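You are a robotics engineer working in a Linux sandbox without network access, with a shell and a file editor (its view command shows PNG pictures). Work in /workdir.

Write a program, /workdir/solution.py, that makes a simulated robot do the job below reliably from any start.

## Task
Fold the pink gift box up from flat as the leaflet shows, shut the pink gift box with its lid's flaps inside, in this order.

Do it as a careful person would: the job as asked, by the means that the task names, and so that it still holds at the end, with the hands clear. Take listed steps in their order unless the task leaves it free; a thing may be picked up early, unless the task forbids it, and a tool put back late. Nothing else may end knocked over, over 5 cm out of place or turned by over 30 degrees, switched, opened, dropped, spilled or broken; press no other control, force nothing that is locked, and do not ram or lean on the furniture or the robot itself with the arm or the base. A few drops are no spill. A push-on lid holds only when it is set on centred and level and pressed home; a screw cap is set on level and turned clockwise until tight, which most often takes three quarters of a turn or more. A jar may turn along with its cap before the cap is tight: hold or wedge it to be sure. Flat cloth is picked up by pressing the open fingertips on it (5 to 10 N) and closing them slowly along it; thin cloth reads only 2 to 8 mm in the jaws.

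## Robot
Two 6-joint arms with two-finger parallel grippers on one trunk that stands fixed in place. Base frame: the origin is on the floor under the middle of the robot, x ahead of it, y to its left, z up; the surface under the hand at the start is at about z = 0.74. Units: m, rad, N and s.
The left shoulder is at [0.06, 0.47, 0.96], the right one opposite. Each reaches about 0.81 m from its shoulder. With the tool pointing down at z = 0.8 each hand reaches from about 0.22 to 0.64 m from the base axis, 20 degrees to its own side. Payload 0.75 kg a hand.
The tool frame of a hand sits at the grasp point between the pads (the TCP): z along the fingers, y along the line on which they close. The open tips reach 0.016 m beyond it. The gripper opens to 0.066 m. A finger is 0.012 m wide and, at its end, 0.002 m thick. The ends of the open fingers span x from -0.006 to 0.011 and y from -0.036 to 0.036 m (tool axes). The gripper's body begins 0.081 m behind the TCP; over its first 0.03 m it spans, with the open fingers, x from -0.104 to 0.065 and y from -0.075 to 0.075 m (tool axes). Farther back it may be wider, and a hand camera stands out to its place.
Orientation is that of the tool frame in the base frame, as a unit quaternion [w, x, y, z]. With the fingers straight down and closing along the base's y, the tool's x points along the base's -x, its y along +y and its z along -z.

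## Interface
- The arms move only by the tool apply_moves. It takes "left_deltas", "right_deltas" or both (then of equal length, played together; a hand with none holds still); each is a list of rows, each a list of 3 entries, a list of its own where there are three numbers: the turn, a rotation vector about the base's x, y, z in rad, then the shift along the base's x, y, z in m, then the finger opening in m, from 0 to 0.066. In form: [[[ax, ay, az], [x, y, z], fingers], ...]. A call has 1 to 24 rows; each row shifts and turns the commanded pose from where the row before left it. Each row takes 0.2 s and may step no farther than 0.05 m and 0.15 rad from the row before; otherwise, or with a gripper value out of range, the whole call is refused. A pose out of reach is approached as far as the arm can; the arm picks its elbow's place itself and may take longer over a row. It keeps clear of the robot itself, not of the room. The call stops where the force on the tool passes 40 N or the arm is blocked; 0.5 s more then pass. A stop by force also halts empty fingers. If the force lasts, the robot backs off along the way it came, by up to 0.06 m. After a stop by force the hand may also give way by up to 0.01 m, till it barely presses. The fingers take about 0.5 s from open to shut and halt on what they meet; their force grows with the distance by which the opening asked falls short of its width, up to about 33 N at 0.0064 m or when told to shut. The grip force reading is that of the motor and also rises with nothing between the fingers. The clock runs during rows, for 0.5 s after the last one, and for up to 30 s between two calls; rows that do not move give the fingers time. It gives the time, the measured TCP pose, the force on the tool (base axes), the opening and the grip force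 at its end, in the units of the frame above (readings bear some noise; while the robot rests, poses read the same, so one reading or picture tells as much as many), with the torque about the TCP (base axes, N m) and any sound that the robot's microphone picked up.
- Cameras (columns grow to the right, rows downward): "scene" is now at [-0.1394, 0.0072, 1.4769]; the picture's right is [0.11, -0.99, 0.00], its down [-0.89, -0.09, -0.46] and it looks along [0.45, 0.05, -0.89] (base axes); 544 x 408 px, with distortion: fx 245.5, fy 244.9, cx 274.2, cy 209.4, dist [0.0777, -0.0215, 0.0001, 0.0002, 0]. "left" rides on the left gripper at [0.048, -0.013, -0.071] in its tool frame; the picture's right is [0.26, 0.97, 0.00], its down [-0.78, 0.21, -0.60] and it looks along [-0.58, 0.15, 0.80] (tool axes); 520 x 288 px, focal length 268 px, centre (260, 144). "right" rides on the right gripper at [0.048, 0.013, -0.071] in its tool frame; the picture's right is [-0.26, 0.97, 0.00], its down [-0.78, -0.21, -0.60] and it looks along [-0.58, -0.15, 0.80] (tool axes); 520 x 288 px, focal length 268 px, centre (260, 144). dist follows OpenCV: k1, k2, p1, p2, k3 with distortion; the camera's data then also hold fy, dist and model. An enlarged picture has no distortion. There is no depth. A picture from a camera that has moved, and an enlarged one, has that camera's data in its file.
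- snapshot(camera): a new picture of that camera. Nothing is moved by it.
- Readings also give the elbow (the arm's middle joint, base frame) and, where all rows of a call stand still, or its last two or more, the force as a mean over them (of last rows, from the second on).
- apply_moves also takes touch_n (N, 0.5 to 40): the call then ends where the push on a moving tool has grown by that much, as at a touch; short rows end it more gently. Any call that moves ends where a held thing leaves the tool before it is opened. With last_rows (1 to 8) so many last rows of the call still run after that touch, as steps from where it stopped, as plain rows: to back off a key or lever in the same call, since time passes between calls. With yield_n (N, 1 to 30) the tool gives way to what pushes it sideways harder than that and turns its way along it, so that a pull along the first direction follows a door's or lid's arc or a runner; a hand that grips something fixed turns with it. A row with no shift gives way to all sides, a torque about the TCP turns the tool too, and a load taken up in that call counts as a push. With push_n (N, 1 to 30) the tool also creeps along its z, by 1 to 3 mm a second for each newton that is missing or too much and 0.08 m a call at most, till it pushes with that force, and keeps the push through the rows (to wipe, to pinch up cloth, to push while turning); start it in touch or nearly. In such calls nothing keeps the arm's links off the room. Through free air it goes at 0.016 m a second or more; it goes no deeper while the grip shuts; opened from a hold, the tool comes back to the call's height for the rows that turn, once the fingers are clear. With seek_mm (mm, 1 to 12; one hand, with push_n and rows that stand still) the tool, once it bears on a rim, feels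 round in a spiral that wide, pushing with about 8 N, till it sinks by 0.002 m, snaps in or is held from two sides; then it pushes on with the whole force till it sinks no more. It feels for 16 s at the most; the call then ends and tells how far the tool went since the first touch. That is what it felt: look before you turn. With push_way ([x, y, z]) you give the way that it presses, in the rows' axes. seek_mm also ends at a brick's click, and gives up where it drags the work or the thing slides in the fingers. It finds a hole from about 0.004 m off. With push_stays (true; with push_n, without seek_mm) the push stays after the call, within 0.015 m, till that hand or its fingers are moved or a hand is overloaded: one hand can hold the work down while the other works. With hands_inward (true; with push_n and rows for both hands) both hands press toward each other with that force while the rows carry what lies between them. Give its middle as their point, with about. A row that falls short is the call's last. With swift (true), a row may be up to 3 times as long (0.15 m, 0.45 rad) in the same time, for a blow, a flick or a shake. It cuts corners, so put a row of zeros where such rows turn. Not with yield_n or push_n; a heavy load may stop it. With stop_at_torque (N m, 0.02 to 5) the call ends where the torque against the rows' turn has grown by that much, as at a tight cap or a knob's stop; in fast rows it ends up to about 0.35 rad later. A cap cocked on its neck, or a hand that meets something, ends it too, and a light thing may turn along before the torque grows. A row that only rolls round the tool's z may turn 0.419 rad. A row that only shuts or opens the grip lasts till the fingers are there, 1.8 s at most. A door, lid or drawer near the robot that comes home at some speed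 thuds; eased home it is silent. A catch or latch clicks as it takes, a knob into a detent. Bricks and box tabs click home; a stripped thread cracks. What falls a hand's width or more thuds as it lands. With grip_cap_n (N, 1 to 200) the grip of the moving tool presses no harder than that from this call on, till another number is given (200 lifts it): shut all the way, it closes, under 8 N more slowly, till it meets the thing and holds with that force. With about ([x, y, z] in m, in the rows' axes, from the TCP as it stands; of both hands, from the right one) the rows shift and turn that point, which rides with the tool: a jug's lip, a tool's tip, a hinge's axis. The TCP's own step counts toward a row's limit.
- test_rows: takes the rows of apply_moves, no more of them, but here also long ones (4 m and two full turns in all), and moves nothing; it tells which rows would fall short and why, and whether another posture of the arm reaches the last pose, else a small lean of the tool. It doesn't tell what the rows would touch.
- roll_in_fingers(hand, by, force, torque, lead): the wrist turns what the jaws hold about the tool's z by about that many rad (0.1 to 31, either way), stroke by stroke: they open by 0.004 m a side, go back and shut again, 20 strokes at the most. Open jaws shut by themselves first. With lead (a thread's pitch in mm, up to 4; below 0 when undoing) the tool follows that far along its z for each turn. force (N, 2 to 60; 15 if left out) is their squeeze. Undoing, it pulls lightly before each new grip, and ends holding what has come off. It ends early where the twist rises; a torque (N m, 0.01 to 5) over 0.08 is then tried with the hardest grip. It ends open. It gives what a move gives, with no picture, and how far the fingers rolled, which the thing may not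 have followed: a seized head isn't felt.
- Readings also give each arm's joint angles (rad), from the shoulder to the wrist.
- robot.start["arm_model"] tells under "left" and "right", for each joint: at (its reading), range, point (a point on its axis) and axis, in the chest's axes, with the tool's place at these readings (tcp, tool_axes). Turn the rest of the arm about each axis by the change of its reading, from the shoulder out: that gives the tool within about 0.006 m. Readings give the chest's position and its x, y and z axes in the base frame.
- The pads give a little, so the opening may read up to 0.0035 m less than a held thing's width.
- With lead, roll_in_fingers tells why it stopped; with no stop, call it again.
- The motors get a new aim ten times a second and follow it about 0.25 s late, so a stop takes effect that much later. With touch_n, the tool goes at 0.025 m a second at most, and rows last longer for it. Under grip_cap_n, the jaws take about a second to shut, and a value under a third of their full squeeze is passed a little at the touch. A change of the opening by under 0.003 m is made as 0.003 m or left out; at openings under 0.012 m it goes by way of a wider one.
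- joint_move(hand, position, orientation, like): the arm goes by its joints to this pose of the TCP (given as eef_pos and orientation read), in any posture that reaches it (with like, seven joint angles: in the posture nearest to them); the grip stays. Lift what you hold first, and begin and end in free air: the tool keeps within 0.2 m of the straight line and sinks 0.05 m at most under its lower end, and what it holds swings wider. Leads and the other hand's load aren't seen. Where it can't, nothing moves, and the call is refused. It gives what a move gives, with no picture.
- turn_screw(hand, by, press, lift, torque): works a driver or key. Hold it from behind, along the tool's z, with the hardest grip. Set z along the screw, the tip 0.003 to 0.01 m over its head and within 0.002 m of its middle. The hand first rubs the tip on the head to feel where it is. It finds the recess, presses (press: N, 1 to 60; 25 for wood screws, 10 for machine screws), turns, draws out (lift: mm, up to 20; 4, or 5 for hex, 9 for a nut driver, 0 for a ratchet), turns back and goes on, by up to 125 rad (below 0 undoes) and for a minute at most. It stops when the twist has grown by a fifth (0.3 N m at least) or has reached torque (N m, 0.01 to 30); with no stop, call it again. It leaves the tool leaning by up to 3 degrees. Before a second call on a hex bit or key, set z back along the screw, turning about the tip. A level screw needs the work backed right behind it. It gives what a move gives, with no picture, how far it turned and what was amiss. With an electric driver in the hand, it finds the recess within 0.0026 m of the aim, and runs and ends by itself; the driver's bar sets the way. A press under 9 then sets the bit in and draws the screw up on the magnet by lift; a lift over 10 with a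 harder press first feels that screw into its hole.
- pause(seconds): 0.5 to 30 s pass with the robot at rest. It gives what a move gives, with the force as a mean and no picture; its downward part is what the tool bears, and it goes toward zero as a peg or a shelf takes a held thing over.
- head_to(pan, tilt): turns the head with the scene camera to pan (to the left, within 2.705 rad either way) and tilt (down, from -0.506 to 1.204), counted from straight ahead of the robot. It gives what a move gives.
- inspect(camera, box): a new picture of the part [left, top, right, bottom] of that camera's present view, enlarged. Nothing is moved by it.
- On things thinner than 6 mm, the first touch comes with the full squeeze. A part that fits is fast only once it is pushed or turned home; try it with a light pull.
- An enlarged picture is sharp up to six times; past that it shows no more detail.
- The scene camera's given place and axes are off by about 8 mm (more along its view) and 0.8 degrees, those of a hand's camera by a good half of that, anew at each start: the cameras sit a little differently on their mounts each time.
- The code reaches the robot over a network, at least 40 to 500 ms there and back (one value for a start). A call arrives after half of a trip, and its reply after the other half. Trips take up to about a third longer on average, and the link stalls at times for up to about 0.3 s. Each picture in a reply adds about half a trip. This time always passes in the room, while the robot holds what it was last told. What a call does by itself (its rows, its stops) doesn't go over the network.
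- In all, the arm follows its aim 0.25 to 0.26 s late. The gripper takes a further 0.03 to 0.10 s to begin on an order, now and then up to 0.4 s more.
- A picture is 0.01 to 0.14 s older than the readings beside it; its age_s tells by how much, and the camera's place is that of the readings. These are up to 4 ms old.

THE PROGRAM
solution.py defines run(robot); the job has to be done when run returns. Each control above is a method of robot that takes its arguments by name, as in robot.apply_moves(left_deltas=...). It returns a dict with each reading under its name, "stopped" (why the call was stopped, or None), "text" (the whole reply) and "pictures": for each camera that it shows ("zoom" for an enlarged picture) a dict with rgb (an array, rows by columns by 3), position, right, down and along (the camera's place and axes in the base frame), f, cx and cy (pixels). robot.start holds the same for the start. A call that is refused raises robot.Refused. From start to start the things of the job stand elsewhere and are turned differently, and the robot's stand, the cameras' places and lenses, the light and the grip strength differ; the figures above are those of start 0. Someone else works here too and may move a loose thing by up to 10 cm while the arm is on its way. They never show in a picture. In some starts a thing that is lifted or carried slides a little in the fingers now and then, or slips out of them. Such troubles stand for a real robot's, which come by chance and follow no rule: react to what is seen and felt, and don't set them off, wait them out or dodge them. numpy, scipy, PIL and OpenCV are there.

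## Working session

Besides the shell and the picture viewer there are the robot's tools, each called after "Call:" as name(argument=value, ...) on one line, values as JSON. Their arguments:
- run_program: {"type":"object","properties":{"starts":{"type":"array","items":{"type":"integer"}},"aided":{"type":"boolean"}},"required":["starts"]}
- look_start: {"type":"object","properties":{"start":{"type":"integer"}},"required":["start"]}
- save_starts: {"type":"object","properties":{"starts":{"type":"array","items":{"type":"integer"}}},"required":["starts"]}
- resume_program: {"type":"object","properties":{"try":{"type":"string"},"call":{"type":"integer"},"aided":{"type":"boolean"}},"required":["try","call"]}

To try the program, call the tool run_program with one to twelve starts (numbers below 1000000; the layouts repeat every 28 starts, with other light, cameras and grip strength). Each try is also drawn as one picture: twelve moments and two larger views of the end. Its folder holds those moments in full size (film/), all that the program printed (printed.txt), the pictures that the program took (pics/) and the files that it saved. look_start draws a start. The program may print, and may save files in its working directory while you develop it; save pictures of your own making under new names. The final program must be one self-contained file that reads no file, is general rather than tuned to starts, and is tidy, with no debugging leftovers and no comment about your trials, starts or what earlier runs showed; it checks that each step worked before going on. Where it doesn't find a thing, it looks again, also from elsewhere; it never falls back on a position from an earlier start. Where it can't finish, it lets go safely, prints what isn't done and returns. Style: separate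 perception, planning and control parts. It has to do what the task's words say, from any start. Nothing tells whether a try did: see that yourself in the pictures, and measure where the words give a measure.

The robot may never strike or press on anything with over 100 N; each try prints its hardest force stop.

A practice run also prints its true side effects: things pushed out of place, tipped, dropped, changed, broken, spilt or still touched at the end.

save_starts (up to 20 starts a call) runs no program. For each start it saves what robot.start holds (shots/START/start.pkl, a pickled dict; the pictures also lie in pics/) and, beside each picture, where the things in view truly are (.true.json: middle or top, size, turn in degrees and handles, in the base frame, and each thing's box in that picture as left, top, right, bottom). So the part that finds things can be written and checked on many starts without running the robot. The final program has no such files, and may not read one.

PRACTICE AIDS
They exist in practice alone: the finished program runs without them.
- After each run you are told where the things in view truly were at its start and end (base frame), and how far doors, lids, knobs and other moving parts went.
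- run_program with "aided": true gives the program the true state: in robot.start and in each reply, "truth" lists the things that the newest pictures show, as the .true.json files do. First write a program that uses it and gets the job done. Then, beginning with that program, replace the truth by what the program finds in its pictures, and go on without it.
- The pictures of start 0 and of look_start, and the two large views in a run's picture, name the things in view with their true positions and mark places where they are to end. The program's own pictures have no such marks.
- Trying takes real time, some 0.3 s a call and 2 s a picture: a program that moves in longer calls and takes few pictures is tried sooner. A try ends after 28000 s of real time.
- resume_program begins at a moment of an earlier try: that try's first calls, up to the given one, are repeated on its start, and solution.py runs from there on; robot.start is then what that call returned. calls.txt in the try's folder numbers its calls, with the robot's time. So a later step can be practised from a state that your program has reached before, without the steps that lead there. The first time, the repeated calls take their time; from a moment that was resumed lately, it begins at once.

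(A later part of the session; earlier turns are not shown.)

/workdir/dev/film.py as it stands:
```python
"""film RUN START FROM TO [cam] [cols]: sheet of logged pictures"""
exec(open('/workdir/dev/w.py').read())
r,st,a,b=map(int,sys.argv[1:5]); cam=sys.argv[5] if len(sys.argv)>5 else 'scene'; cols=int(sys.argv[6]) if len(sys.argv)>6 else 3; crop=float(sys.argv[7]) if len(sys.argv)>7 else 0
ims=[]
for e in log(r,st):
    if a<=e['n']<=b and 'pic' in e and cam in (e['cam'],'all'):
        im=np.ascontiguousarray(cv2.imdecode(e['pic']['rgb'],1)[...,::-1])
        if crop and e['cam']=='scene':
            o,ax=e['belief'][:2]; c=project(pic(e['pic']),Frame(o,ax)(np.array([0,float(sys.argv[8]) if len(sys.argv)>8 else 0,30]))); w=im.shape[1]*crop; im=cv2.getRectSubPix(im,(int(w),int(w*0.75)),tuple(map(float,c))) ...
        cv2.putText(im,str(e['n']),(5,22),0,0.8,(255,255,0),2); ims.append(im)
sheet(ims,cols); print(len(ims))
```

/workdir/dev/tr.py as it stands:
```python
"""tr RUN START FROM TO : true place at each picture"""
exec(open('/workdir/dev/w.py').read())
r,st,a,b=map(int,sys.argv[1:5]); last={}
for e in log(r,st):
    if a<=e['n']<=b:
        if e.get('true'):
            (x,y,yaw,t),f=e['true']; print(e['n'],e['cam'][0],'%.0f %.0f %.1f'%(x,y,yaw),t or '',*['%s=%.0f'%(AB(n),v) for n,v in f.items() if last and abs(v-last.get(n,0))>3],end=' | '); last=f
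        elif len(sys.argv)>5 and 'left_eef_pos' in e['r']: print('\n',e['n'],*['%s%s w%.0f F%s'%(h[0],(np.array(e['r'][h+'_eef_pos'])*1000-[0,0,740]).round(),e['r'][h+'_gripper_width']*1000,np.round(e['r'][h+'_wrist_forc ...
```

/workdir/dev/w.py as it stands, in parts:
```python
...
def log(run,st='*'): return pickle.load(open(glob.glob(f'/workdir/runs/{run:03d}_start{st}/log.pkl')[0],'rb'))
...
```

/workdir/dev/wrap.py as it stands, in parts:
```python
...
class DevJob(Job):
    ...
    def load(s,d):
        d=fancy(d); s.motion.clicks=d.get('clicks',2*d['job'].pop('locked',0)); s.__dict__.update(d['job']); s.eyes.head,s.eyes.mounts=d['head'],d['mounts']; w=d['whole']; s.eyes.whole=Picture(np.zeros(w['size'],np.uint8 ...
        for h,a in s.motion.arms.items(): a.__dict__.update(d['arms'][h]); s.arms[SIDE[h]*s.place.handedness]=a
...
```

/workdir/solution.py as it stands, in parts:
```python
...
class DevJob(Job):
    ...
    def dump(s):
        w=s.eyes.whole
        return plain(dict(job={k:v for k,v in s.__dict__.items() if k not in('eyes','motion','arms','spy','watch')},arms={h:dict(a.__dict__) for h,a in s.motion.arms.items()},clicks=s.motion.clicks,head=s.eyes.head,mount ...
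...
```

```bash
cd /workdir; cat src/e_job.py
```

```text
# ======================================================================== handling the box

class Bench:
    """What is known of the box, and the looks and moves that all steps are made of.

    Poses and forces are given in the box's axes, hands as LID or FRONT.
    """

    def __init__(self, robot):
        self.eyes, self.motion = Eyes(robot), Motion(robot)
        self.arms = {LID: self.motion.arms[LEFT], FRONT: self.motion.arms[RIGHT]}
        self.place, self.folds, self.last_read = Frame((400, 0, TABLE_Z)), FLAT, FLAT
        self.doubtful, self.edge = [], None

    # ---- looking

    def find_blank(self):
        for pan, aside in ((0, 330), (0, 420), (20, 420), (-20, 420)):
            self.motion.swing({arm: Pose(np.array([370, SIDE[hand] * aside, TABLE_Z + 200]), DOWN, OPEN)
                               for hand, arm in self.motion.arms.items()})
            self.eyes.turn_head(pan)
            try:
                rough = find_blank(self.eyes.scene(np.array([440, 600 * sin(pan), TABLE_Z]), 480))
            except Mishap:
                continue
            if rough.share > 0.45:
                return rough.place
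        raise Mishap('the flat box is not in sight')

    def calibrate(self):
        """Find the blank, and learn from views of it where the hands and cameras truly are."""
        self.place = self.find_blank()
        before = fit_blank(self.eyes.box(self.place, FLAT), self.place, (12, 8, 5, 3, 3))
        shots = {hand: [] for hand in HANDS}
        for hand, arm in self.motion.arms.items():
            aside = arm.aim
            for pose in calibration_poses(hand):
                self.motion.swing({arm: pose})
                shots[hand].append((self.eyes.hand(arm), arm.motors))
            self.motion.swing({arm: aside})
        scene = self.eyes.box(self.place, FLAT)
        if sighting([scene], [before.place], FLAT).share < 0.8 * before.share:
            raise Mishap('the box has been moved')
        true = calibrate(scene, shots, self.place)
        if true.share < 0.6:
            raise Mishap('the views of the box do not agree')
        scene.camera = scene.camera @ true.head
        self.edge = table_edge(scene, true.place.origin[2])
        self.place, self.eyes.head, self.eyes.mounts = true.place, true.head, true.mounts
        for hand, arm in self.motion.arms.items():
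            arm.set_offsets(true.offsets[hand])
            self.arms[SIDE[hand] * self.place.handedness] = arm

    def track(self):
        """Follow the box with the head's camera; gives the view in which it was found."""
        view = self.eyes.box(self.place, self.folds)
        seen = locate(view, self.place, self.folds)
        if seen.share < 0.5:
            other, other_view = self.look_round()
            if other.share > seen.share + 0.05:
                seen, view = other, other_view
        if seen.share < 0.25:
            raise Mishap('the box is not in sight')
        self.place = seen.place
        return view

    def look_round(self):
        """Seek the box farther off, in the shape that it should have and in the one that it last had."""
        wide, options = self.eyes.box(self.place, self.folds, margin=190), []
        for folds in (self.folds, self.last_read):
            rough = locate(wide, self.place, folds, anywhere=True).place
            view = self.eyes.box(rough, folds)
            options += [(locate(view, rough, folds, anywhere), view) for anywhere in (False, True)]
        return max(options, key=lambda option: option[0].share)

    def make_sure_of_place(self):
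        before = self.place
        self.track()
        if max(length(self.place(EY * y) - before(EY * y)) for y in (-100, 200)) > 20:
            raise Mishap('the box has moved')

    def read_creases(self, hands):
        """Read the creases, whether they have gone where they should or have stayed where they were."""
        views = [self.track()] + [self.eyes.hand(self.arms[hand]) for hand in hands]
        seen = max((read_creases(views, locate(views[0], self.place, folds).place, folds, self.doubtful)
                    for folds in (self.folds, self.last_read)), key=lambda seen: seen.matched * (1 - 0.4 / seen.share))
        if seen.share < 0.35:
            raise Mishap('the box does not look as it should')
        self.place, self.folds, self.last_read = seen.place, seen.folds, seen.folds

    def survey(self, pan=None):
        """With both hands clear and their cameras on the box, read its place and its creases."""
        shape = Shape(self.folds)
        names = self.doubtful or ['base']
        focus = shape.points[np.isin([panel.name for panel in PANELS], names)[MARK_PANEL]].mean(0)[1]
        if pan is not None:
            self.eyes.turn_head(pan)
            focus += 4 * pan
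        self.stand_back(focus, *self.arms)
        self.read_creases(self.arms)
        self.doubtful = []

    def lookout(self, hand, focus):
        """A pose beside the box from which the hand's camera sees it round this Y."""
        side = SIDE[self.arms[hand].hand]
        y = side * np.clip(side * self.place(EY * focus)[1] + 220, 160, 360)
        pose = Pose(np.array([380, y, self.place.origin[2] + max(self.ceiling(), 150)]), lean(-90 * side, 10), OPEN)
        return pose.carried(self.place.inverse())

    @property
    def slope(self):
        """The lid's angle to the table: 0 lying open, 180 shut."""
        return self.folds['back wall'] + self.folds['lid']

    def assume(self, changes):
        self.folds = {**self.folds, **changes}

    def expect(self, changes):
        """Note what these creases should now be at, and that they have to be read again."""
        self.assume(changes)
        self.doubtful = [name for name in self.folds if name in changes or name in self.doubtful]

    # ---- moving

    def ceiling(self):
        return Shape(self.folds).points[:, 2].max() + 28

    def aim(self, hand):
        return self.arms[hand].aim.carried(self.place.inverse())

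    def pose(self, hand):
        return self.arms[hand].pose.carried(self.place.inverse())

    def choose(self, hand, options, plan):
        return first_in_reach(self.arms[hand], self.place, options, plan)

    def together(self, paths, **options):
        self.motion.follow({self.arms[hand]: [pose.carried(self.place) for pose in path]
                            for hand, path in paths.items()}, **options)

    def go(self, hand, *poses, **options):
        self.together({hand: poses or [self.aim(hand)]}, **options)

    def push(self, hand, force):
        """From the next move on, the hand bears on what it touches with this force."""
        self.arms[hand].push = self.place.axes @ force

    def pushes(self, hand):
        return self.arms[hand].push @ self.place.axes

    def travel(self, goals):
        """Through free air, above the box, to a pose for each hand."""
        ceiling = self.ceiling()

        def clear(pose):
            return pose.raised(max(ceiling - pose.tip[2], 0))

        low = {hand: [clear(self.aim(hand))] for hand in goals if self.aim(hand).tip[2] < ceiling - 8}
        if low:
            self.together(low, free=True)
        self.motion.swing({self.arms[hand]: clear(pose).carried(self.place) for hand, pose in goals.items()})

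    def come(self, hand, pose, above=12):
        """To a pose from above, after a last look at where the box is."""
        self.travel({hand: pose.raised(above + 38)})
        self.make_sure_of_place()
        self.sink(hand, pose, above)

    def sink(self, hand, pose, above):
        """Down to a pose, once the hand has settled over it."""
        for _ in range(3):
            self.go(hand, pose.raised(above), free=True, dwell=1)
            if length((self.pose(hand).tip - pose.tip)[:2]) < 6:
                break
        self.go(hand, pose, step=8)

    def pressing_pose(self, hand, x, y, flank=None, motions=()):
        def plan(axes):
            pose = resting_on(np.array([x, y, CARD]), axes)
            return [pose.raised(70), pose] + [pose.carried(motion) for motion in motions]

        return plan(self.choose(hand, leans(-90 * hand, 25, flank), plan))[1]

    def hold_down(self, hand, pose, force=13):
        self.come(hand, pose, above=15)
        self.push(hand, -UP * force)
        self.go(hand)
        if length(self.pose(hand).tip - pose.tip) > 16:
            raise Mishap('the fingers slid off the card')

    def ease_off(self, *hands):
        for hand in hands:
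            self.push(hand, ZERO)
        self.together({hand: [self.pose(hand).raised(18), self.pose(hand).raised(65)] for hand in hands}, free=True)

    def stand_back(self, focus, *hands, within=25):
        goals = {hand: self.lookout(hand, focus) for hand in hands}
        goals = {hand: pose for hand, pose in goals.items() if length(pose.tip - self.aim(hand).tip) > within}
        if goals:
            self.travel(goals)

    def dip_beside(self, hand, pose):
        """Lower a finger past a panel's edge. If the table is in its way, that begins nearer than it seemed to."""
        self.come(hand, pose.raised(24), above=0)
        try:
            self.go(hand, pose, step=4)
            if self.pose(hand).lowest > pose.lowest + 12:
                raise Mishap('the finger did not get past the edge of the card')
        except Mishap:
            if pose.lowest < 0:
                self.edge -= 8
            raise

    def shut_on_card(self, hand, *poses):
        self.go(hand, *poses, dwell=3)
        if not EMPTY < self.arms[hand].width < 12:
            raise Mishap('the fingers missed the card')
        self.arms[hand].holding = True

    def let_go(self, hand, opening=36, back=30):
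        """Open the jaws, draw the hand so far back along its fingers, and lift it."""
        self.arms[hand].holding = False
        pose = self.aim(hand).opened(opening)
        self.go(hand, pose, dwell=2)
        self.push(hand, ZERO)
        pose = pose.shifted(-pose.axes[:, 2] * back)
        self.go(hand, pose, pose.raised(55 - back), free=True)

    def grip_from_above(self, hand, crease, angle):
        """Take a panel that stands about upright; closing the jaws straightens it."""
        grip = crease.grip(90)
        aside = crease.out * 0.7 * crease.width * cos(angle)
        self.come(hand, grip.opened(50).shifted(aside), above=crease.width - 8)
        self.shut_on_card(hand, grip.opened(25).shifted(aside / 2), grip)

    def retreat(self):
        """Let go of everything and draw both hands back along their fingers."""
        for hand, arm in self.arms.items():
            arm.holding = arm.firm = False
            self.push(hand, ZERO)
        for hand, arm in self.arms.items():
            pose = self.pose(hand).opened(max(arm.opening, 30 * (arm.width > EMPTY)))
            if pose.tip[2] < self.ceiling():
                with suppress(Mishap):
                    self.go(hand, pose, dwell=2)
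                    self.go(hand, pose.shifted(-pose.axes[:, 2] * 50), step=20, free=True)

    # ---- bringing the box to where a step is done

    def place_at(self, station):
        side, x = self.place.handedness, self.edge + station.inward + np.clip(310 - self.edge, 0, station.leeway)
        return Frame((x, side * station.y, self.place.origin[2]), np.diag([1, side, 1]))

    def is_at(self, station, slack=1.0):
        off = self.place_at(station).inverse() @ self.place
        inward = max(abs(off(EY * y)[0]) for y in (0, station.spot))
        return max(inward / 4, abs(off.origin[1]) / 12, abs(off.yaw) / 2.5) < slack

    def bring(self, station, slack=1.5):
        for _ in range(3):
            if self.is_at(station, slack):
                return
            if self.folds['near side'] > 55:
                self.carry(station)
            else:
                self.drag(station)
            self.track()
        if not self.is_at(station, 2 * slack):
            raise Mishap('the box could not be brought into place')

    def steer(self, hands, station, lift, **options):
        """Move the hands, and the box with them, until the camera sees it at the station."""
        goal = self.place_at(station)
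        for _ in range(4):
            motion = self.place.inverse() @ goal
            self.together({hand: [self.aim(hand).raised(lift), self.aim(hand).carried(motion).raised(lift),
                                  self.aim(hand).carried(motion)] for hand in hands}, swing=4, dwell=1, **options)
            self.place = goal
            self.track()
            if self.is_at(station):
                break

    def drag(self, station):
        """Slide the flat card under the fingertips of both hands."""
        poses, motion = {}, self.place.inverse() @ self.place_at(station)
        for hand, y in ((LID, 170), (FRONT, -50)):
            x = np.clip(self.edge + 50 - self.place(EY * y)[0], -40, 60)
            poses[hand] = self.pressing_pose(hand, x, y, motions=[motion])
        self.travel({hand: pose.raised(50) for hand, pose in poses.items()})
        self.make_sure_of_place()
        self.together({hand: [pose.raised(15)] for hand, pose in poses.items()}, free=True, dwell=1)
        self.together({hand: [pose] for hand, pose in poses.items()}, step=6)
        for hand in poses:
            self.push(hand, -UP * 10)
        self.steer(poses, station, 0, step=12)
        self.together({hand: [self.pose(hand)] for hand in poses}, step=12)
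        self.ease_off(*poses)

    def carry(self, station):
        """Take the box by a side wall, clear of a raised lid, and set it down at the station."""
        goal = self.place_at(station)
        y, motion = -35 if self.slope > 15 else 20, self.place.inverse() @ goal
        hand = LID if y > 0 and (self.place(EY * y)[1] + goal(EY * y)[1]) * goal.handedness > 0 else FRONT
        options = [option for flank, which in FLANKS.items() if self.folds[which + ' side'] > 55
                   for option in side_holds(flank, y, hand)]
        crease = self.choose(hand, options, lambda option: [
            option.grip(90).raised(55), option.grip(90), option.grip(90).carried(motion),
            option.grip(90).carried(motion).raised(55)])
        self.stand_back(-hand * 100, -hand, within=80)
        self.grip_from_above(hand, crease, self.folds[crease.name])
        self.steer([hand], station, 3, step=20, free=True)
        self.let_go(hand)
        self.stand_back(0, hand)


# ======================================================================== the steps of the job

class Station(namedtuple('Station', 'inward y leeway spot', defaults=(45, 0))):
    """A place for the box, square to the table, with its middle so far in from the edge and at this y.

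    leeway: by how much it may stand farther in, where the edge is close to the robot.
    spot: the Y on the box at which a panel has to jut out over the edge.
    """


class Pair(namedtuple('Pair', 'crease middle apart at_edge inside')):
    """A near and a far panel, and the two places for the box at which they are folded."""
< truncated lines 330-433 >
...angles], swing=7.5, dwell=8)
        self.go(end, *[ear_grip(flank, end, angle, flip).raised(2) for angle in (130, 105, 85)], swing=8)
        self.expect({name: 84})
        self.let_go(end, 30)
        self.ease_off(-end)

    def hold_side(self, flank, y):
        """Hold a side wall upright with the hand at the lid's end; gives that grip."""
        side = self.choose(LID, side_holds(flank, y, LID, 30),
                           lambda option: [option.grip(90).raised(65), option.grip(90)])
        self.grip_from_above(LID, side, self.folds[side.name])
        self.assume({side.name: 90})
        return side.grip(90)

    def raise_front(self):
        """Tip the box up by its near side, get the fingers under the front panels and bend them up."""
        self.bring(FRONT_STATION, slack=3)
        crease, bend = front_crease(-15), self.folds['wall top'] + self.folds['inner wall']
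        grip = self.hold_side(NEAR, 20)

        def lifted(height):
            return grip.shifted((2 * HALF_X - np.sqrt(4 * HALF_X ** 2 - height ** 2), 0, height))

        self.come(FRONT, crease.inner_finger((110, 14), -52))
        self.expect({'front wall': 46, 'wall top': self.folds['wall top']})
        self.go(LID, lifted(32), lifted(65), step=20)
        self.go(FRONT, crease.inner_finger((73, 14), -52), step=15)
        self.together({FRONT: [crease.inner_finger((71, 29), -52), crease.inner_finger((66, 41), -50)],
                       LID: [lifted(39), lifted(0)]}, step=12)
        way = [front_push(crease, wall, bend, -50 + (wall - 45) / 3, 0) for wall in (45, 60, 75, 90)]
        self.push(LID, -EY * 2 - UP * 5)
        self.go(FRONT, *way, step=15, dwell=5)
        self.push(LID, ZERO)
        self.go(FRONT, *way[-2::-1], crease.inner_finger((90, 50), -50), step=20, free=True)
        self.let_go(LID)

    def bend_front_over(self, rising, over):
        """Push the front wall up against a side that is held upright, and bend its top over the ears."""
        self.hold_side(NEAR, 33)
        self.push(LID, -UP * 10)
        self.come(FRONT, rising[0].shifted(-EY * 25))
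        self.expect({'front wall': 90, 'wall top': 70, 'inner wall': 12})
        self.push(LID, -EY * 3 - UP * 10)
        self.push(FRONT, EY * 1.5)
        self.go(FRONT, *rising, step=12)
        self.push(FRONT, EY * 2 - UP * 3)
        self.go(FRONT, *over[:-1], step=8)
        self.push(LID, ZERO)
        self.push(FRONT, -EY * 2 - UP * 3)
        self.go(FRONT, over[-1], dwell=2)
        self.assume({'far side': 85, 'near front ear': 90, 'far front ear': 90})
        self.let_go(LID)

    def squeeze_front(self, crease):
        """Rock the doubled wall in the jaws till it closes, and keep it shut with a light grip."""
        def pinch(tilt, up=14, opening=0.0):
            self.go(FRONT, Pose(crease.at((-3.4, up)), crease.axes(tilt), opening), swing=2.5, dwell=2)

        self.push(FRONT, -UP * 2)
        pinch(-4, 11)
        for tilt in (-16, 6) * 3:
            if self.arms[FRONT].width < 10:
                break
            pinch(tilt)
        pinch(0)
        if self.arms[FRONT].width > 10.5:
            raise Mishap('the front wall does not close')
        self.push(FRONT, -UP * 7)
        pinch(0, opening=7.5)

    def roll_front(self):
        """Roll the inner wall down over the ears and squeeze it to the front wall.

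        The ear of a side that leans out is pushed askew by the wall's top; righting that side frees it.
        """
        self.bring(FRONT_STATION, slack=3)
        crease, bend = front_crease(12), self.folds['wall top'] + self.folds['inner wall']
        rising, over, down = front_way(crease, self.folds['front wall'], bend)
        self.bend_front_over(rising, over)
        grip = self.hold_side(FAR, 33)
        self.push(LID, -EX * 2 - UP * 4)
        self.go(LID, grip.carried(Frame.about(EX * HALF_X, -EY, 5)), dwell=2)
        self.track()
        self.assume({'wall top': 77, 'inner wall': 103})
        inward = EY * 4 * (bend > SPRUNG)
        self.push(LID, -inward - UP * 6)
        self.push(FRONT, inward - UP * 6)
        for pose in down:
            self.go(FRONT, pose, step=4, swing=2.5, lag=1, dwell=1)
        self.push(LID, -UP * 6)
        self.push(FRONT, -UP * 3)
        self.go(FRONT, roll_over(crease, 26, 15, -9, 0), roll_over(crease, 18, 11, -4, 0),
                step=3, swing=2.5, lag=1, dwell=1)
        self.squeeze_front(crease)
        self.let_go(LID, back=0)
        if not self.locked:
            self.press_tabs()
        if self.locked:
            self.assume({'wall top': 90, 'inner wall': 90})
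        self.let_go(FRONT, 30)

    def press_tabs(self):
        """Come round the hand that holds the front wall, and press on its top till both tabs have clicked home."""
        aside = Pose(np.array([-105, 40, 100]), lean(-25, 45, 90), 0.0)
        beside = aside._replace(tip=np.array([-105, 6 - HALF_Y, 82]))
        self.stand_back(0, LID)
        self.track()
        self.travel({LID: aside})
        self.travel({LID: beside})
        for inward in (6, 2.5, 9.5):
            self.sink(LID, aside._replace(tip=np.array([-77, inward - HALF_Y, WALL + 7])), 15)
            for force in (13, 20, 26):
                if not self.locked:
                    self.push(LID, -UP * force)
                    self.go(LID, dwell=3)
            self.push(LID, ZERO)
            self.go(LID, self.pose(LID), dwell=2)
            self.go(LID, self.pose(LID).raised(16), step=4, dwell=1)
            self.go(LID, beside, step=8, free=True)
            if self.locked:
                break
        self.travel({LID: aside})

    def flatten_wing(self, flank):
        """Clamp a wing down on the lid, so that it stays past upright and will clear the side wall."""
        self.bring(WINGS.inside, slack=3)
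        hand, angles = flank, np.linspace(75, 175, 12)
        crease = self.choose(hand, wing_crease(flank, WINGS.middle, hand).slants(),
                             lambda option: [option.clamp(72).raised(50), *map(option.clamp, angles)])
        ready = finger_at(crease.at((-42, MID)), crease.clamp(72).axes, OPEN, -crease.out)
        self.expect({crease.name: self.folds[crease.name]})
        self.come(hand, ready, above=25)
        self.arms[hand].firm = True
        self.push(hand, -UP * 18)
        self.go(hand, ready, dwell=1)
        self.go(hand, *map(crease.clamp, angles), lag=1, swing=4, dwell=8)
        self.push(hand, -UP * 6)
        self.go(hand, *[crease.clamp(angle).raised(1) for angle in np.linspace(angles[-1], 88, 8)], lag=2, swing=8)
        self.arms[hand].firm = False
        self.push(hand, ZERO)
        self.go(hand, ready.shifted(crease.out * 3).raised(8), step=10, lag=2)
        self.go(hand, ready.raised(55), free=True)
        self.expect({crease.name: 96})

    def fold_flap(self):
        """The flap keeps much of its spring: that is what holds the lid shut."""
        self.bring(FLAP_STATION)
        crease = self.best_slant(LID, FLAP_CREASE, range(-20, 1, 5))
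        self.take(LID, crease, (20, 165))
        self.stand_back(150, FRONT)
        self.bend(LID, crease, 120)

    def raise_back(self):
        """Tip the tray over onto its back wall, while the lid lies on the table, and set it down again."""
        self.bring(BACK_STATION, slack=3)
        crease = front_crease(-25, -EAR_Y)
        way = [crease.grip(90).carried(Frame.about(np.array([0, HALF_Y, MID]), -EX, angle)).raised(angle / 30)
               for angle in np.linspace(0, 94, 10)]
        self.stand_back(-150, FRONT)
        self.grip_from_above(LID, crease, 90)
        self.expect({'back wall': 36, 'lid': self.folds['lid']})
        self.go(LID, *way[1:], step=25, dwell=15)
        self.go(LID, *way[-2::-1], step=30)
        self.let_go(LID, 40)

    def swing_lid_over(self):
        """From behind, push the back wall upright and bend the lid over until its flap hangs above the front wall."""
        low = min(lid_point(self.folds['back wall'], self.slope, LID_LENGTH)[2] - 20, 95)
        self.hold_down(FRONT, wall_top())
        self.travel({LID: under_lid(270, low)})
        self.make_sure_of_place()
        self.go(LID, under_lid(265, low), free=True, dwell=1)
        self.expect({'back wall': 90, 'lid': 66, 'flap': self.folds['flap']})
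        self.go(LID, *[under_lid(y, z) for y, z in ((205, low), (170, 115), (125, 115), (95, 98))], step=15)
        self.push(LID, -EY * 2)
        self.go(LID, under_lid(78, 90), lid_prop(70), step=6)
        self.push(LID, -EY * 3)
        self.push(FRONT, EY * 2 - UP * 13)
        self.go(LID, lid_prop(50), lid_prop(39), swing=3, dwell=1)
        self.push(LID, ZERO)
        self.push(FRONT, -UP * 13)
        self.go(LID)
        self.push(FRONT, ZERO)
        pose = self.pose(FRONT)
        self.go(FRONT, pose.shifted((0, -5, 8)), pose.shifted((0, -65, 15)), free=True)
        self.stand_back(0, FRONT)
        self.read_creases([FRONT])

    def bear_on_lid(self, pose, pinching=False):
        """Bring the front hand to a pose on the lid. How far it comes to rest off it sets its push from then on.

        While the box is pinched between the hands they follow it along Y only, so that they keep it from turning.
        """
        self.go(FRONT, pose, step=5, swing=3.5, lag=1, dwell=2)
        if pinching:
            before = self.place
            self.track()
            self.place = before @ Frame(before.inverse()(self.place.origin) * EY)
        miss = self.pose(FRONT).tip - pose.tip
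        _, inward, upward = self.pushes(FRONT) - miss * [0, 0.25, 1.1]
        if upward < -25:
            raise Mishap('the lid does not go down')
        self.push(FRONT, EY * np.clip(inward, -1, 6) * pinching + UP * min(upward, 10))
        if pinching:
            self.push(LID, -EY * np.clip(inward, 2, 6))

    def tuck_flap(self):
        """Pinch the flap past square, lower it inside the front wall, and lift that finger out over the wall."""
        wall, slope, flap = self.folds['back wall'], self.slope, self.folds['flap']
        if not 140 < slope < 170:
            raise Mishap('the lid does not stand over the box')
        self.come(FRONT, flap_pinch(wall, slope, flap - 22, 38), above=15)
        top = max(slope, 156)
        self.bear_on_lid(flap_pinch(wall, top, flap, 29))
        self.push(LID, -EY * 2)
        self.push(FRONT, self.pushes(FRONT) + EY * 1.5)
        for slope, flap, radius in ((top, 85, 25), (top, 98, 23), (top, 110, 22), (max(top, 161), 110, 21),
                                    (166, 107, 20), (169, 104, 19), (171.5, 102, 18), (171.5, 102, 18)):
            self.assume({'back wall': SHUT_WALL, 'lid': slope - SHUT_WALL, 'flap': flap})
            self.bear_on_lid(flap_pinch(SHUT_WALL, slope, flap, radius), pinching=True)
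        self.push(LID, -EY * 2)
        for pose in (lid_press(172, 23, 30), lid_press(172.5, 10, 39), lid_press(173), lid_press(176)):
            self.bear_on_lid(pose)
        self.push(LID, ZERO)
        pose = self.pose(LID)
        self.go(LID, pose.shifted((0, 15, 15)), pose.shifted((0, 60, 80)), free=True)

    def press_lid(self):
        """Press the lid flush, and leave it straight upward in case it follows."""
        self.expect({'back wall': SHUT_WALL, 'lid': 180 - SHUT_WALL, 'flap': SHUT_WALL})
        for slope in (177, 179, 180.3, 180.3):
            self.bear_on_lid(lid_press(slope))
        self.push(FRONT, ZERO)
        self.go(FRONT, lid_press(171), step=4)
        self.go(FRONT, lid_press(171).raised(100), free=True)

    def shut_lid(self):
        self.bring(LID_STATION, slack=3)
        if self.slope < 169:
            self.swing_lid_over()
            self.tuck_flap()
        else:
            self.come(FRONT, lid_press(168))
        self.press_lid()

    def next_step(self):
        """What is to be done next, by the state of the box: its name, method and arguments."""
        folds = self.folds
        if self.edge is None:
            return 'finding the box', self.calibrate, ()
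        if folds['front wall'] < 70:
            self.motion.clicks = 0
        if not self.locked:
            if folds['far side'] < 17:
                return 'raising the sides', self.start_pair, (SIDES,)
            for flank, which in FLANKS.items():
                if folds[which + ' side'] < 62:
                    return f'raising the {which} side', self.fold_up, (SIDES, flank)
            for end in (LID, FRONT):
                for flank in (FAR, NEAR):
                    name = f'{FLANKS[flank]} {ENDS[end]} ear'
                    if folds[name] < 66:
                        return 'turning in the ' + name, self.fold_ear, (flank, end)
            if folds['front wall'] < 30:
                return 'raising the front wall', self.raise_front, ()
            return 'rolling the front wall in', self.roll_front, ()
        if self.slope < 25:
            for flank, which in FLANKS.items():
                if folds[which + ' back ear'] < 76:  # it would wedge the back wall
                    return f'turning in the {which} back ear', self.fold_ear, (flank, LID)
            if folds['far wing'] < 17:
                return 'raising the wings', self.start_pair, (WINGS,)
            for flank, which in FLANKS.items():
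                if folds[which + ' wing'] < 60:
                    return f'raising the {which} wing', self.fold_up, (WINGS, flank)
            for flank, which in FLANKS.items():
                if folds[which + ' wing'] < 88:
                    return f'setting the {which} wing', self.flatten_wing, (flank,)
            if folds['flap'] < 50:
                return "raising the lid's flap", self.fold_flap, ()
            return 'raising the back wall', self.raise_back, ()
        if self.slope < 177.5:
            return 'shutting the lid', self.shut_lid, ()
        return None

    def attempt(self, name, method, arguments):
        try:
            method(*arguments)
        except Mishap as mishap:
            print(f'While {name}: {mishap}.')
            self.retreat()
            return False
        return True

    def check(self):
        """Read the state of the box; where that fails, look again from elsewhere."""
        return any(self.attempt('looking at the box', self.survey, (pan,)) for pan in (None, 15, -15, 0))

    def work(self):
        """Do one step after another, each a few times at most; gives the name of the one that is left undone."""
        tries = Counter()
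        while (step := self.next_step()) is not None:
            name = step[0]
            tries[name] += 1
            if tries[name] > 4:
                return name
            self.attempt(*step)
            if self.edge is not None and not self.check():
                return name
        return None


def run(robot):
    undone = Job(robot).work()
    if undone:
        print(f'Not done: {undone}, and all that comes after it.')
    else:
        print('Done: the box is folded up and its lid is shut.')
```

```bash
cd /workdir; python3 dev/tr.py 96 101 283 299 lr; echo; grep -n "left the tool" runs/096_start101/calls.txt runs/097_start101/calls.txt | head; sed -n 1,5p runs/097_start101/calls.txt; ls runs/097_start101; cat dev/replay.py | head -60
```

```text
 283 l[454. 115.  57.] w56 F[ 3. -2.  6.] r[520.  -4.  35.] w50 F[-10.  -8.   4.] 
 284 l[454. 116.  57.] w55 F[ 2. -2.  6.] r[517.  -3.  35.] w2 F[15. 12.  0.] 
 285 l[454. 116.  56.] w55 F[ 2. -2.  6.] r[513.  -4.  36.] w2 F[13.  8.  0.] 286 s 430 33 -2.5  | 
 287 l[451.  99.  39.] w48 F[-7.  6.  5.] r[513.  -4.  36.] w2 F[-3. -2. 10.] 
 288 l[450.  96.  34.] w38 F[ 2. -2.  2.] r[513.  -4.  36.] w2 F[-8. -6.  1.] 
 289 l[450.  96.  38.] w36 F[ 2. -1. -6.] r[514.  -4.  38.] w2 F[ 3.  3. -4.] 
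 290 l[452.  95.  38.] w21 F[-9.  9.  4.] r[518.  -7.  38.] w2 F[ 5.  4. -5.] 
 291 l[449.  98.  38.] w20 F[ 8. -8. -2.] r[515.  -5.  39.] w2 F[ 4.  3. -4.] 
 292 l[451. 104.  41.] w18 F[10. -9. -4.] r[515.  -4.  40.] w2 F[ 4.  3. -4.] 
 293 l[451.  96.  43.] w18 F[-10.  11.   6.] r[517.  -6.  40.] w2 F[ 4.  2. -5.] 
 294 l[454. 104.  47.] w16 F[ 2. -2. -2.] r[517.  -6.  40.] w2 F[ 4.  2. -3.] 
 295 l[452.  95.  46.] w17 F[-10.  10.   8.] r[518.  -8.  40.] w2 F[ 3.  1. -6.] 
 296 l[455. 104.  49.] w14 F[ 9. -6.  2.] r[518.  -7.  41.] w2 F[ 3.  1. -4.] 
 297 l[453.  95.  48.] w16 F[-9. 10. 10.] r[519.  -9.  40.] w2 F[ 3.  1. -4.] 
 298 l[452.  97.  49.] w14 F[11. -9.  3.] r[518.  -8.  41.] w2 F[ 2.  0. -4.] 299 s 435 28 -2.5 1 IW=63 WT=96 | 
1 1.1 s joint_move
2 2.1 s joint_move
3 4.3 s apply_moves
4 5.5 s head_to
5 6.8 s pause
calls.txt
film
film.png
log.pkl
out.txt
pics
printed.txt
solution.py
"""replay RUN START FROM A B: feed logged replies to that run's solution, print the commands"""
import sys,pickle,os,numpy as np,cv2
run,start,n0,A,B=map(int,sys.argv[1:6]); d=f'/workdir/runs/{run:03d}_start{start}'
L=pickle.load(open(d+'/log.pkl','rb')); byn={e['n']:e for e in L}; src=open(d+'/solution.py').read(); os.chdir('/tmp'); exec(src)
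class R:
    Refused=KeyError; n=n0
    def __getattr__(s,name):
        def call(**k):
            s.n+=1; e=byn[s.n]; assert e['name']==name,(s.n,name,e['name']); r=dict(e['r']); r['text']=r.get('stopped') or ''
            if s.n>B: raise SystemExit
            if 'pic' in e: p=dict(e['pic']); p['rgb']=cv2.imdecode(p['rgb'],1)[...,::-1]; r['pictures']={'zoom' if name=='inspect' else k['camera']:p}
            elif s.n>=A:
                for h,a in job.motion.arms.items():
                    rows=k.get(h+'_deltas',[]); c=tool_frame(h,a.command).origin; m=np.array(r[h+'_eef_pos'])*1000
                    print(s.n,h[0],len(rows),'sum',np.sum([x[1] for x in rows],0)*1000 if rows else '','cmd-meas',c-m,'F',r[h+'_wrist_force'],'push',a.push,'way',a.way[:3],'sag',a.sag[:3],a.anchored,(r.get('stopped') or '')[:17])
            return r
        return call
rb=R(); rb.__dict__['start']=[x['r'] for x in L if x['n']<=n0 and 'left_eef_pos' in x['r']][-1]
spy=Spy(rb,n0); job=DevJob(spy); job.spy=spy; spy.job=job; job.load(byn[n0]['check']); job.work()
```

```bash
cd /workdir; python3 - <<'E'
import pickle
for run in (96,97):
    L=pickle.load(open(f'runs/{run:03d}_start101/log.pkl','rb'))
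    for e in L:
        if 264<=e['n']<=300 and e['r'].get('stopped'): print(run,e['n'],e['r']['stopped'][:100])
E
python3 dev/film.py 97 101 299 299 all 3; ls runs/097_start101/pics | head -30
```

```text
96 288 stopped in row 4 (left hand): the held thing left the tool; the commanded pose is now the measured o
97 289 stopped in row 4 (left hand): the held thing left the tool; the commanded pose is now the measured o
1
308_left.json
308_left.png
310_zoom.json
310_zoom.png
315_zoom.json
315_zoom.png
326_zoom.json
326_zoom.png
331_zoom.json
331_zoom.png
345_zoom.json
345_zoom.png
354_zoom.json
354_zoom.png
355_right.json
355_right.png
356_left.json
356_left.png
360_zoom.json
360_zoom.png
365_zoom.json
365_zoom.png
370_zoom.json
370_zoom.png
372_zoom.json
372_zoom.png
377_zoom.json
377_zoom.png
388_zoom.json
388_zoom.png
```

```bash
cd /workdir; python3 - <<'E'
import pickle
L=pickle.load(open('runs/097_start101/log.pkl','rb'))
print([ (e['n'],'check' in e) for e in L[:5]])
L6=pickle.load(open('runs/096_start101/log.pkl','rb'))
print([e['n'] for e in L6 if 'check' in e])
E
cat dev/wrap.py | head -120
```

```text
[(265, False), (266, False), (267, False), (268, False), (269, False)]
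[51, 97, 133, 153, 175, 208, 231, 264, 309, 380, 425, 460, 474, 488, 524, 558, 594, 629, 699]


# ---------------- dev wrapper
import pickle, base64, time, traceback, zlib
np.set_printoptions(precision=1,suppress=True,linewidth=200)
AB=lambda n:''.join(w[0] for w in n.split()).upper() if ' ' in n else n
class Stop(BaseException): pass
class Spy:
    def __init__(s,robot,n): s.robot,s.n,s.log,s.start,s.Refused,s.t,s.job=robot,n,[],robot.start,robot.Refused,0,None; s.truth={}; s.fresh={}; s.out=open('out.txt','w'); s.task=''
    def say(s,*a): print(s.n,*a,file=s.out,flush=True)
    def __getattr__(s,name):
        def call(**k):
            r=getattr(s.robot,name)(**k); s.n+=1; s.t=r.get('t',s.t); e=dict(n=s.n,name=name,task=s.task,r={a:b for a,b in r.items() if a not in('pictures','text')})
            if name in('snapshot','inspect'):
                s.fresh={x['name'][13:].strip():x for x in r.get('truth') or [] if x['name'].startswith('pink gift box')}; s.truth.update(s.fresh)
                p=dict(next(iter(r['pictures'].values()))); p['rgb']=cv2.imencode('.jpg',p['rgb'][...,::-1],[cv2.IMWRITE_JPEG_QUALITY,96,cv2.IMWRITE_JPEG_SAMPLING_FACTOR,cv2.IMWRITE_JPEG_SAMPLING_FACTOR_444])[1]; e['pic']=p; e['cam']=k['camera']; e['true']=s.state()
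                if s.job: e['belief']=(s.job.place.origin,s.job.place.axes,dict(s.job.folds),list(s.job.doubtful))
            else:
                e['r'].pop('truth',None)
                for l in r['text'].split('\n'):
                    if any(w in l for w in ('reach','sound','heard','click','stopp','short','block','thud')) and 'left the tool' not in l: s.say('!!',l.replace('out of reach, approached as far as the arm can','').replace('(the readings are from after the stop); the commanded pose is now the measured one','')[:130])
            s.log.append(e); return r
        return call
    def state(s):
        t=s.truth
        if '' not in t or 'left side' not in t or 'right side' not in t: return None
        piv=lambda n:np.array(t[n]['pivot'][:2])*1000; sw=piv('left side')[0]>piv('right side')[0]; f={}
        for n,x in t.items():
            if 'now' in x: f[n.replace('left','far' if sw else 'near').replace('right','near' if sw else 'far').replace('lid ','')]=x['now']
        d=(piv('right side')-piv('left side'))*(-1 if sw else 1)
        return (*(np.array(t['']['centre'][:2])*1000),heading(d),t[''].get('tilt',0)),f
def plain(o):
    if isinstance(o,Frame): return ('F',o.origin.tolist(),o.axes.tolist())
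    if isinstance(o,np.ndarray): return ('A',o.tolist())
    if isinstance(o,dict): return {k:plain(v) for k,v in o.items()}
    return o.item() if isinstance(o,np.generic) else o
def fancy(o):
    if isinstance(o,tuple) and o and o[0]=='F': return Frame(o[1],o[2])
    if isinstance(o,tuple) and o and o[0]=='A': return np.array(o[1])
    if isinstance(o,dict): return {k:fancy(v) for k,v in o.items()}
    return o
class DevJob(Job):
    depth=0
    def dump(s):
        w=s.eyes.whole
        return plain(dict(job={k:v for k,v in s.__dict__.items() if k not in('eyes','motion','arms','spy','watch')},arms={h:dict(a.__dict__) for h,a in s.motion.arms.items()},clicks=s.motion.clicks,head=s.eyes.head,mounts=s.eyes.mounts,whole=w and dict(size=w.rgb.shape,focal=w.focal,centre=w.centre,camera=w.camera),bias=getattr(s.spy,'bias',None) if 'bias' in s.spy.__dict__ else None))
    def load(s,d):
        d=fancy(d); s.motion.clicks=d.get('clicks',2*d['job'].pop('locked',0)); s.__dict__.update(d['job']); s.eyes.head,s.eyes.mounts=d['head'],d['mounts']; w=d['whole']; s.eyes.whole=Picture(np.zeros(w['size'],np.uint8),w['focal'],w['centre'],w['camera']); s.spy.bias=d['bias']
        for h,a in s.motion.arms.items(): a.__dict__.update(d['arms'][h]); s.arms[SIDE[h]*s.place.handedness]=a
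    def next_step(s):
        step=super().next_step(); spy=s.spy
        if spy.log: spy.log[-1]['check']=s.dump()
        pickle.dump(spy.log,open('log.pkl','wb'))
        spy.count=spy.__dict__.get('count',0)+1
        if step and UNTIL and (spy.count>int(UNTIL) if UNTIL.isdigit() else UNTIL in step[0]): raise Stop
        spy.task=step[0] if step else 'end'; spy.say('==',spy.task,'t=%.0f'%spy.t); return step
    def compare(s,tag,folds=True):
        st=s.spy.state()
        if st is None: return s.spy.say(tag,'%.0f %.0f %.1f'%(*s.place.origin[:2],s.place.yaw),{AB(k):round(v) for k,v in s.folds.items() if abs(v)>4} if folds else '')
        (x,y,yaw,tilt),f=st; true=Frame.level((x,y,740),yaw); mine=Frame.level((*s.place.origin[:2],740),s.place.yaw)
        if s.spy.__dict__.get('bias') is None: s.spy.bias=true@mine.inverse()
        e=true.inverse()@s.spy.bias@mine; bad=max(abs(e.origin[0]),abs(e.origin[1]),abs(e.yaw)*2.5)>2.5; last=s.spy.__dict__.setdefault('last',dict(FLAT))
        if folds or bad: s.spy.say(tag,'%.0f %.0f %.1f'%(x,y,yaw),'tilt %s'%tilt if tilt else '','ERR %.0f %.0f %.1f'%(*e.origin[:2],e.yaw) if bad else '',*[f'{AB(n)}={v:.0f}'+(f'(saw {s.folds[n]:.0f})' if abs(v-s.folds[n])>4 else '') for n,v in f.items() if folds and (abs(v-last[n])>2.5 or abs(v-s.folds[n])>4)])
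        if folds: last.update(f)
    def read_creases(s,hands):
        s.depth=1
        try: super().read_creases(hands)
        finally: s.depth=0; s.compare(' seen')
    def track(s):
        v=super().track()
        if not s.depth: s.compare(' track',False)
        return v
    def calibrate(s):
        super().calibrate(); s.spy.say('cal',*[a.offsets for a in s.motion.arms.values()],'edge %.0f'%s.edge,'%.0f %.0f'%tuple(s.place.origin[:2]))
    def retreat(s):
        import sys; s.spy.say('MISHAP',str(sys.exc_info()[1])[:90],'/'.join(f'{f.name}:{f.lineno}' for f in traceback.extract_tb(sys.exc_info()[2])[1:4])); s.peek(); super().retreat()
    def retreat0(s): Job.retreat(s)
    def peek(s,*a):
        s.eyes.box(s.place,s.folds); st=s.spy.state(); last=s.spy.__dict__.get('last',FLAT)
        if st and 'roll' in s.spy.task and st[1].get('inner wall',0)>80:
            p,q,r=np.cumsum([st[1][n] for n in('front wall','wall top','inner wall')]); a+=('off %.1f z %.2f tilt %s'%(-(43*cos(p)+6.8*cos(q)+43.9*cos(r)),1.5+43*sin(p)+6.8*sin(q)+43.9*sin(r),st[0][3]),); last=st[1]
        s.spy.say('  .',*a,*(['%.0f %.0f %.0f'%st[0][:3]]+[f'{AB(n)}={v:.0f}' for n,v in st[1].items() if abs(v-last[n])>2.5] if st else []),*[f"{'L' if h>0 else 'F'}{s.pose(h).tip.round()}e{(s.pose(h).tip-s.aim(h).tip).round()}w{s.arms[h].width:.0f}".replace('.','').replace('  ',' ') for h in s.arms if s.aim(h).tip[2]<125])
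    def together(s,paths,**k):
        super().together(paths,**k)
        if any(w in s.spy.task for w in WATCH) and not k.get('free'):
            import sys; f=sys._getframe(1)
            while f.f_code.co_name in('go','together'): f=f.f_back
            if f.f_code.co_name not in('come','steer','hold_down','let_go','retreat'): s.peek(f.f_code.co_name[:6])
def run(robot):
    STATE=min(STATES,key=lambda x:min(length(np.array(x[3])-p['position']) for p in robot.start['pictures'].values())) if STATES else None
    spy=Spy(robot,STATE[0] if STATE else 0)
    if STATE: spy.start=STATE[2]
    job=DevJob(spy); job.spy=spy; spy.job=job
    if STATE: job.load(STATE[1])
    try: spy.say("UNDONE", job.work())
    except Stop: pass
    except Exception: spy.say(traceback.format_exc())
    finally: spy.say('end t=%.0f'%spy.t); pickle.dump(spy.log,open('log.pkl','wb'))
```

```bash
cd /workdir; python3 - <<'E'
import pickle
L=pickle.load(open('runs/097_start101/log.pkl','rb'))
L6=pickle.load(open('runs/096_start101/log.pkl','rb'))
pre=[e for e in L6 if e['n']<=264]
import os,shutil
os.makedirs('/workdir/runs/999_start101',exist_ok=True)
pickle.dump(pre+L,open('/workdir/runs/999_start101/log.pkl','wb'))
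shutil.copy('runs/097_start101/solution.py','runs/999_start101/solution.py')
E
python3 dev/replay.py 999 101 264 286 298; rm -rf runs/999_start101; grep -n "def roll_over" -A22 src/c_planning.py; grep -n "def front_way" -A25 src/c_planning.py
```

```text
287 l 7 sum [ -3.7 -21.6 -13.2] cmd-meas [-3.4 -3.4  1.2] F [-5.2, 4.9, 7.4] push [ 0.  0. -6.] way [-1.  1. -1.] sag [ 0.1  1.2 -0.2] True 
287 r 7 sum [  6.2 -14.4 -22.1] cmd-meas [-0.6 -3.5 -7.2] F [-5.3, -2.7, 11.3] push [ 0.  0. -6.] way [-1.  1.  1.] sag [-0.1  1.6  0. ] True 
288 l 5 sum [-1.4 -1.9 -7. ] cmd-meas [-1.2 -1.2  1. ] F [-5.6, 4.8, 6.4] push [ 0.  0. -6.] way [-1.  1. -1.] sag [ 0.1  1.2 -0.2] True 
288 r 0 sum  cmd-meas [-0.6 -3.6 -7.2] F [-5.4, -3.6, 11.9] push [ 0.  0. -6.] way [-1.  1.  1.] sag [-0.1  1.6  0. ] True 
289 l 7 sum [-0.6 -0.3 -3.5] cmd-meas [ 0.7 -0.8  1.3] F [3.7, -4.7, 0.6] push [ 0.  0. -3.] way [-1.  1. -1.] sag [ 0.1  1.2 -0.2] True stopped in row 4 
289 r 0 sum  cmd-meas [-0.6 -3.6 -7.5] F [-6.0, -5.5, 0.6] push [ 0.  0. -6.] way [-1.  1.  1.] sag [-0.1  1.6  0. ] True stopped in row 4 
290 l 5 sum [ 0.7 -0.8  1.3] cmd-meas [ 0.2 -1.1 -2. ] F [-6.8, 5.9, 1.2] push [ 0.  0. -3.] way [-1.  1. -1.] sag [ 0.1  1.2 -0.2] False 
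290 r 5 sum [-0.4 -0.9 -5.1] cmd-meas [-1.9 -0.9 -5.3] F [4.1, 2.5, 2.9] push [ 0.  0. -6.] way [0. 1. 0.] sag [-0.1  1.6  0. ] False 
291 l 3 sum [ 3.5  6.2 14.1] cmd-meas [ 5.1  1.8 11.5] F [12.1, -11.8, -7.1] push [ 0.  0. -2.] way [ 1. -1.  1.] sag [ 0.1  1.2 -0.2] False 
291 r 0 sum  cmd-meas [ 0.2 -2.7 -5.4] F [0.1, 1.1, 2.7] push [ 0.  0. -6.] way [0. 1. 0.] sag [-0.1  1.6  0. ] False 
292 l 7 sum [2.7 4.9 3.7] cmd-meas [ 5.2  1.5 12.6] F [11.3, -10.9, -6.9] push [ 0.  0. -2.] way [ 1. -1.  1.] sag [ 0.1  1.2 -0.2] False 
292 r 0 sum  cmd-meas [ 0.  -2.6 -5.4] F [-0.1, 1.8, 2.6] push [ 0.  0. -6.] way [0. 1. 0.] sag [-0.1  1.6  0. ] False 
293 l 11 sum [ -7.5 -10.  -14.5] cmd-meas [-1.5 -0.9 -4.7] F [-11.2, 12.0, 4.1] push [ 0.  0. -2.] way [-1.  1. -1.] sag [ 0.1  1.2 -0.2] False 
293 r 0 sum  cmd-meas [-2.2 -0.8 -5.5] F [0.6, 0.0, 3.5] push [ 0.  0. -6.] way [0. 1. 0.] sag [-0.1  1.6  0. ] False 
294 l 11 sum [ 7.5 10.  14.5] cmd-meas [3.3 1.5 7.5] F [9.6, -7.7, -2.9] push [ 0.  0. -2.] way [ 1. -1.  1.] sag [ 0.1  1.2 -0.2] False 
294 r 0 sum  cmd-meas [-1.6 -1.  -4.9] F [-0.3, 1.3, 2.2] push [ 0.  0. -6.] way [0. 1. 0.] sag [-0.1  1.6  0. ] False 
295 l 11 sum [ -7.5 -10.  -14.5] cmd-meas [-2.8 -0.5 -7.8] F [-10.1, 12.1, 7.4] push [ 0.  0. -2.] way [-1.  1. -1.] sag [ 0.1  1.2 -0.2] False 
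295 r 0 sum  cmd-meas [-3.4  0.9 -4.7] F [-0.1, -0.1, 3.0] push [ 0.  0. -6.] way [0. 1. 0.] sag [-0.1  1.6  0. ] False 
296 l 11 sum [ 7.5 10.  14.5] cmd-meas [1.2 1.6 1.9] F [6.6, -5.9, 0.0] push [ 0.  0. -2.] way [ 1. -1.  1.] sag [ 0.1  1.2 -0.2] False 
296 r 0 sum  cmd-meas [-3.4  0.7 -4.7] F [0.3, -0.9, 3.7] push [ 0.  0. -6.] way [0. 1. 0.] sag [-0.1  1.6  0. ] False 
297 l 11 sum [ -7.5 -10.  -14.5] cmd-meas [ -4.1  -0.1 -10.4] F [-9.1, 10.2, 7.3] push [ 0.  0. -2.] way [-1.  1. -1.] sag [ 0.1  1.2 -0.2] False 
297 r 0 sum  cmd-meas [-4.5  1.9 -4.8] F [0.5, -0.7, 2.7] push [ 0.  0. -6.] way [0. 1. 0.] sag [-0.1  1.6  0. ] False 
298 l 5 sum [ 3.9  3.7 13.3] cmd-meas [-1.   2.   1.2] F [9.5, -8.8, 1.4] push [ 0.  0. -2.] way [ 1. -1.  1.] sag [ 0.1  1.2 -0.2] False 
298 r 0 sum  cmd-meas [-4.5  1.8 -4.8] F [-0.4, -0.5, 3.8] push [ 0.  0. -6.] way [0. 1. 0.] sag [-0.1  1.6  0. ] False 
While rolling the front wall in: the front wall does not close.
219:def roll_over(crease, inward, up, tilt, gap):
220-    """The inner fingertip at a spot on the inner wall, the outer one a gap off the front wall."""
221-    return crease.inner_finger((-inward, up), tilt, min((inward + MID + gap) / cos(tilt), OPEN))
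222-
223-
224-def wall_top():
225-    """Shut fingers that rest on the finished front wall."""
226-    return resting_on(np.array([0, -HALF_Y + 8, WALL + CARD]), lean(90, 50, 180), overlap=12)
227-
228-
229-def lid_point(wall, slope, along, above=MID):
230-    """A point over the lid's outer face; slope is the sum of the back wall's and the lid's angles."""
231-    y, z = polar(WALL, wall) + polar(along, slope, above)
232-    return np.array([0, HALF_Y + y, MID + z])
233-
234-
235-PROP = np.array([0, HALF_Y + MID, 27.5])
236-
237-
238-def under_lid(y, z):
239-    """The upper finger of the hand behind the box at this spot, the lower one clear of the table."""
240-    opening = np.clip((z - 58.5) * 2 / sin(70), 0, OPEN)
241-    return finger_at(np.array([0, y, z]), on_edge(-90, 70), opening, UP)
200:def front_way(crease, start, bend):
201-    """The poses that push the front wall upright, that bend its top over the ears, and that begin to roll it down.
202-
203-    The inner finger pushes behind the inner wall; if that is bent away already, the outer one takes the front wall.
204-    """
205-    def outside(wall, tilt, opening):
206-        return crease.outer_finger(polar(30, wall, MID), tilt, opening)
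207-
208-    walls = np.linspace(start, 90, 4)
209-    if bend > SPRUNG:
210-        return ([outside(wall, -35, OPEN) for wall in walls], [outside(90, -35, 44), roll_over(crease, 34, 51, -27, 2)],
211-                [outside(92, -30, 42), outside(92, -10, 38), roll_over(crease, 32, 22, -6, -1)])
212-    bend = max(bend, 0)
213-    return ([front_push(crease, wall, bend, -30, 55) for wall in walls],
214-            [front_push(crease, 90, angle, -27, 55) for angle in np.linspace(bend, 78, 4)[1:]]
215-            + [front_push(crease, 89, 80, -27, 55)],
216-            [roll_over(crease, 37, 33, -22, 6), roll_over(crease, 32, 22, -16, 2)])
217-
218-
219-def roll_over(crease, inward, up, tilt, gap):
220-    """The inner fingertip at a spot on the inner wall, the outer one a gap off the front wall."""
221-    return crease.inner_finger((-inward, up), tilt, min((inward + MID + gap) / cos(tilt), OPEN))
222-
223-
224-def wall_top():
225-    """Shut fingers that rest on the finished front wall."""
```

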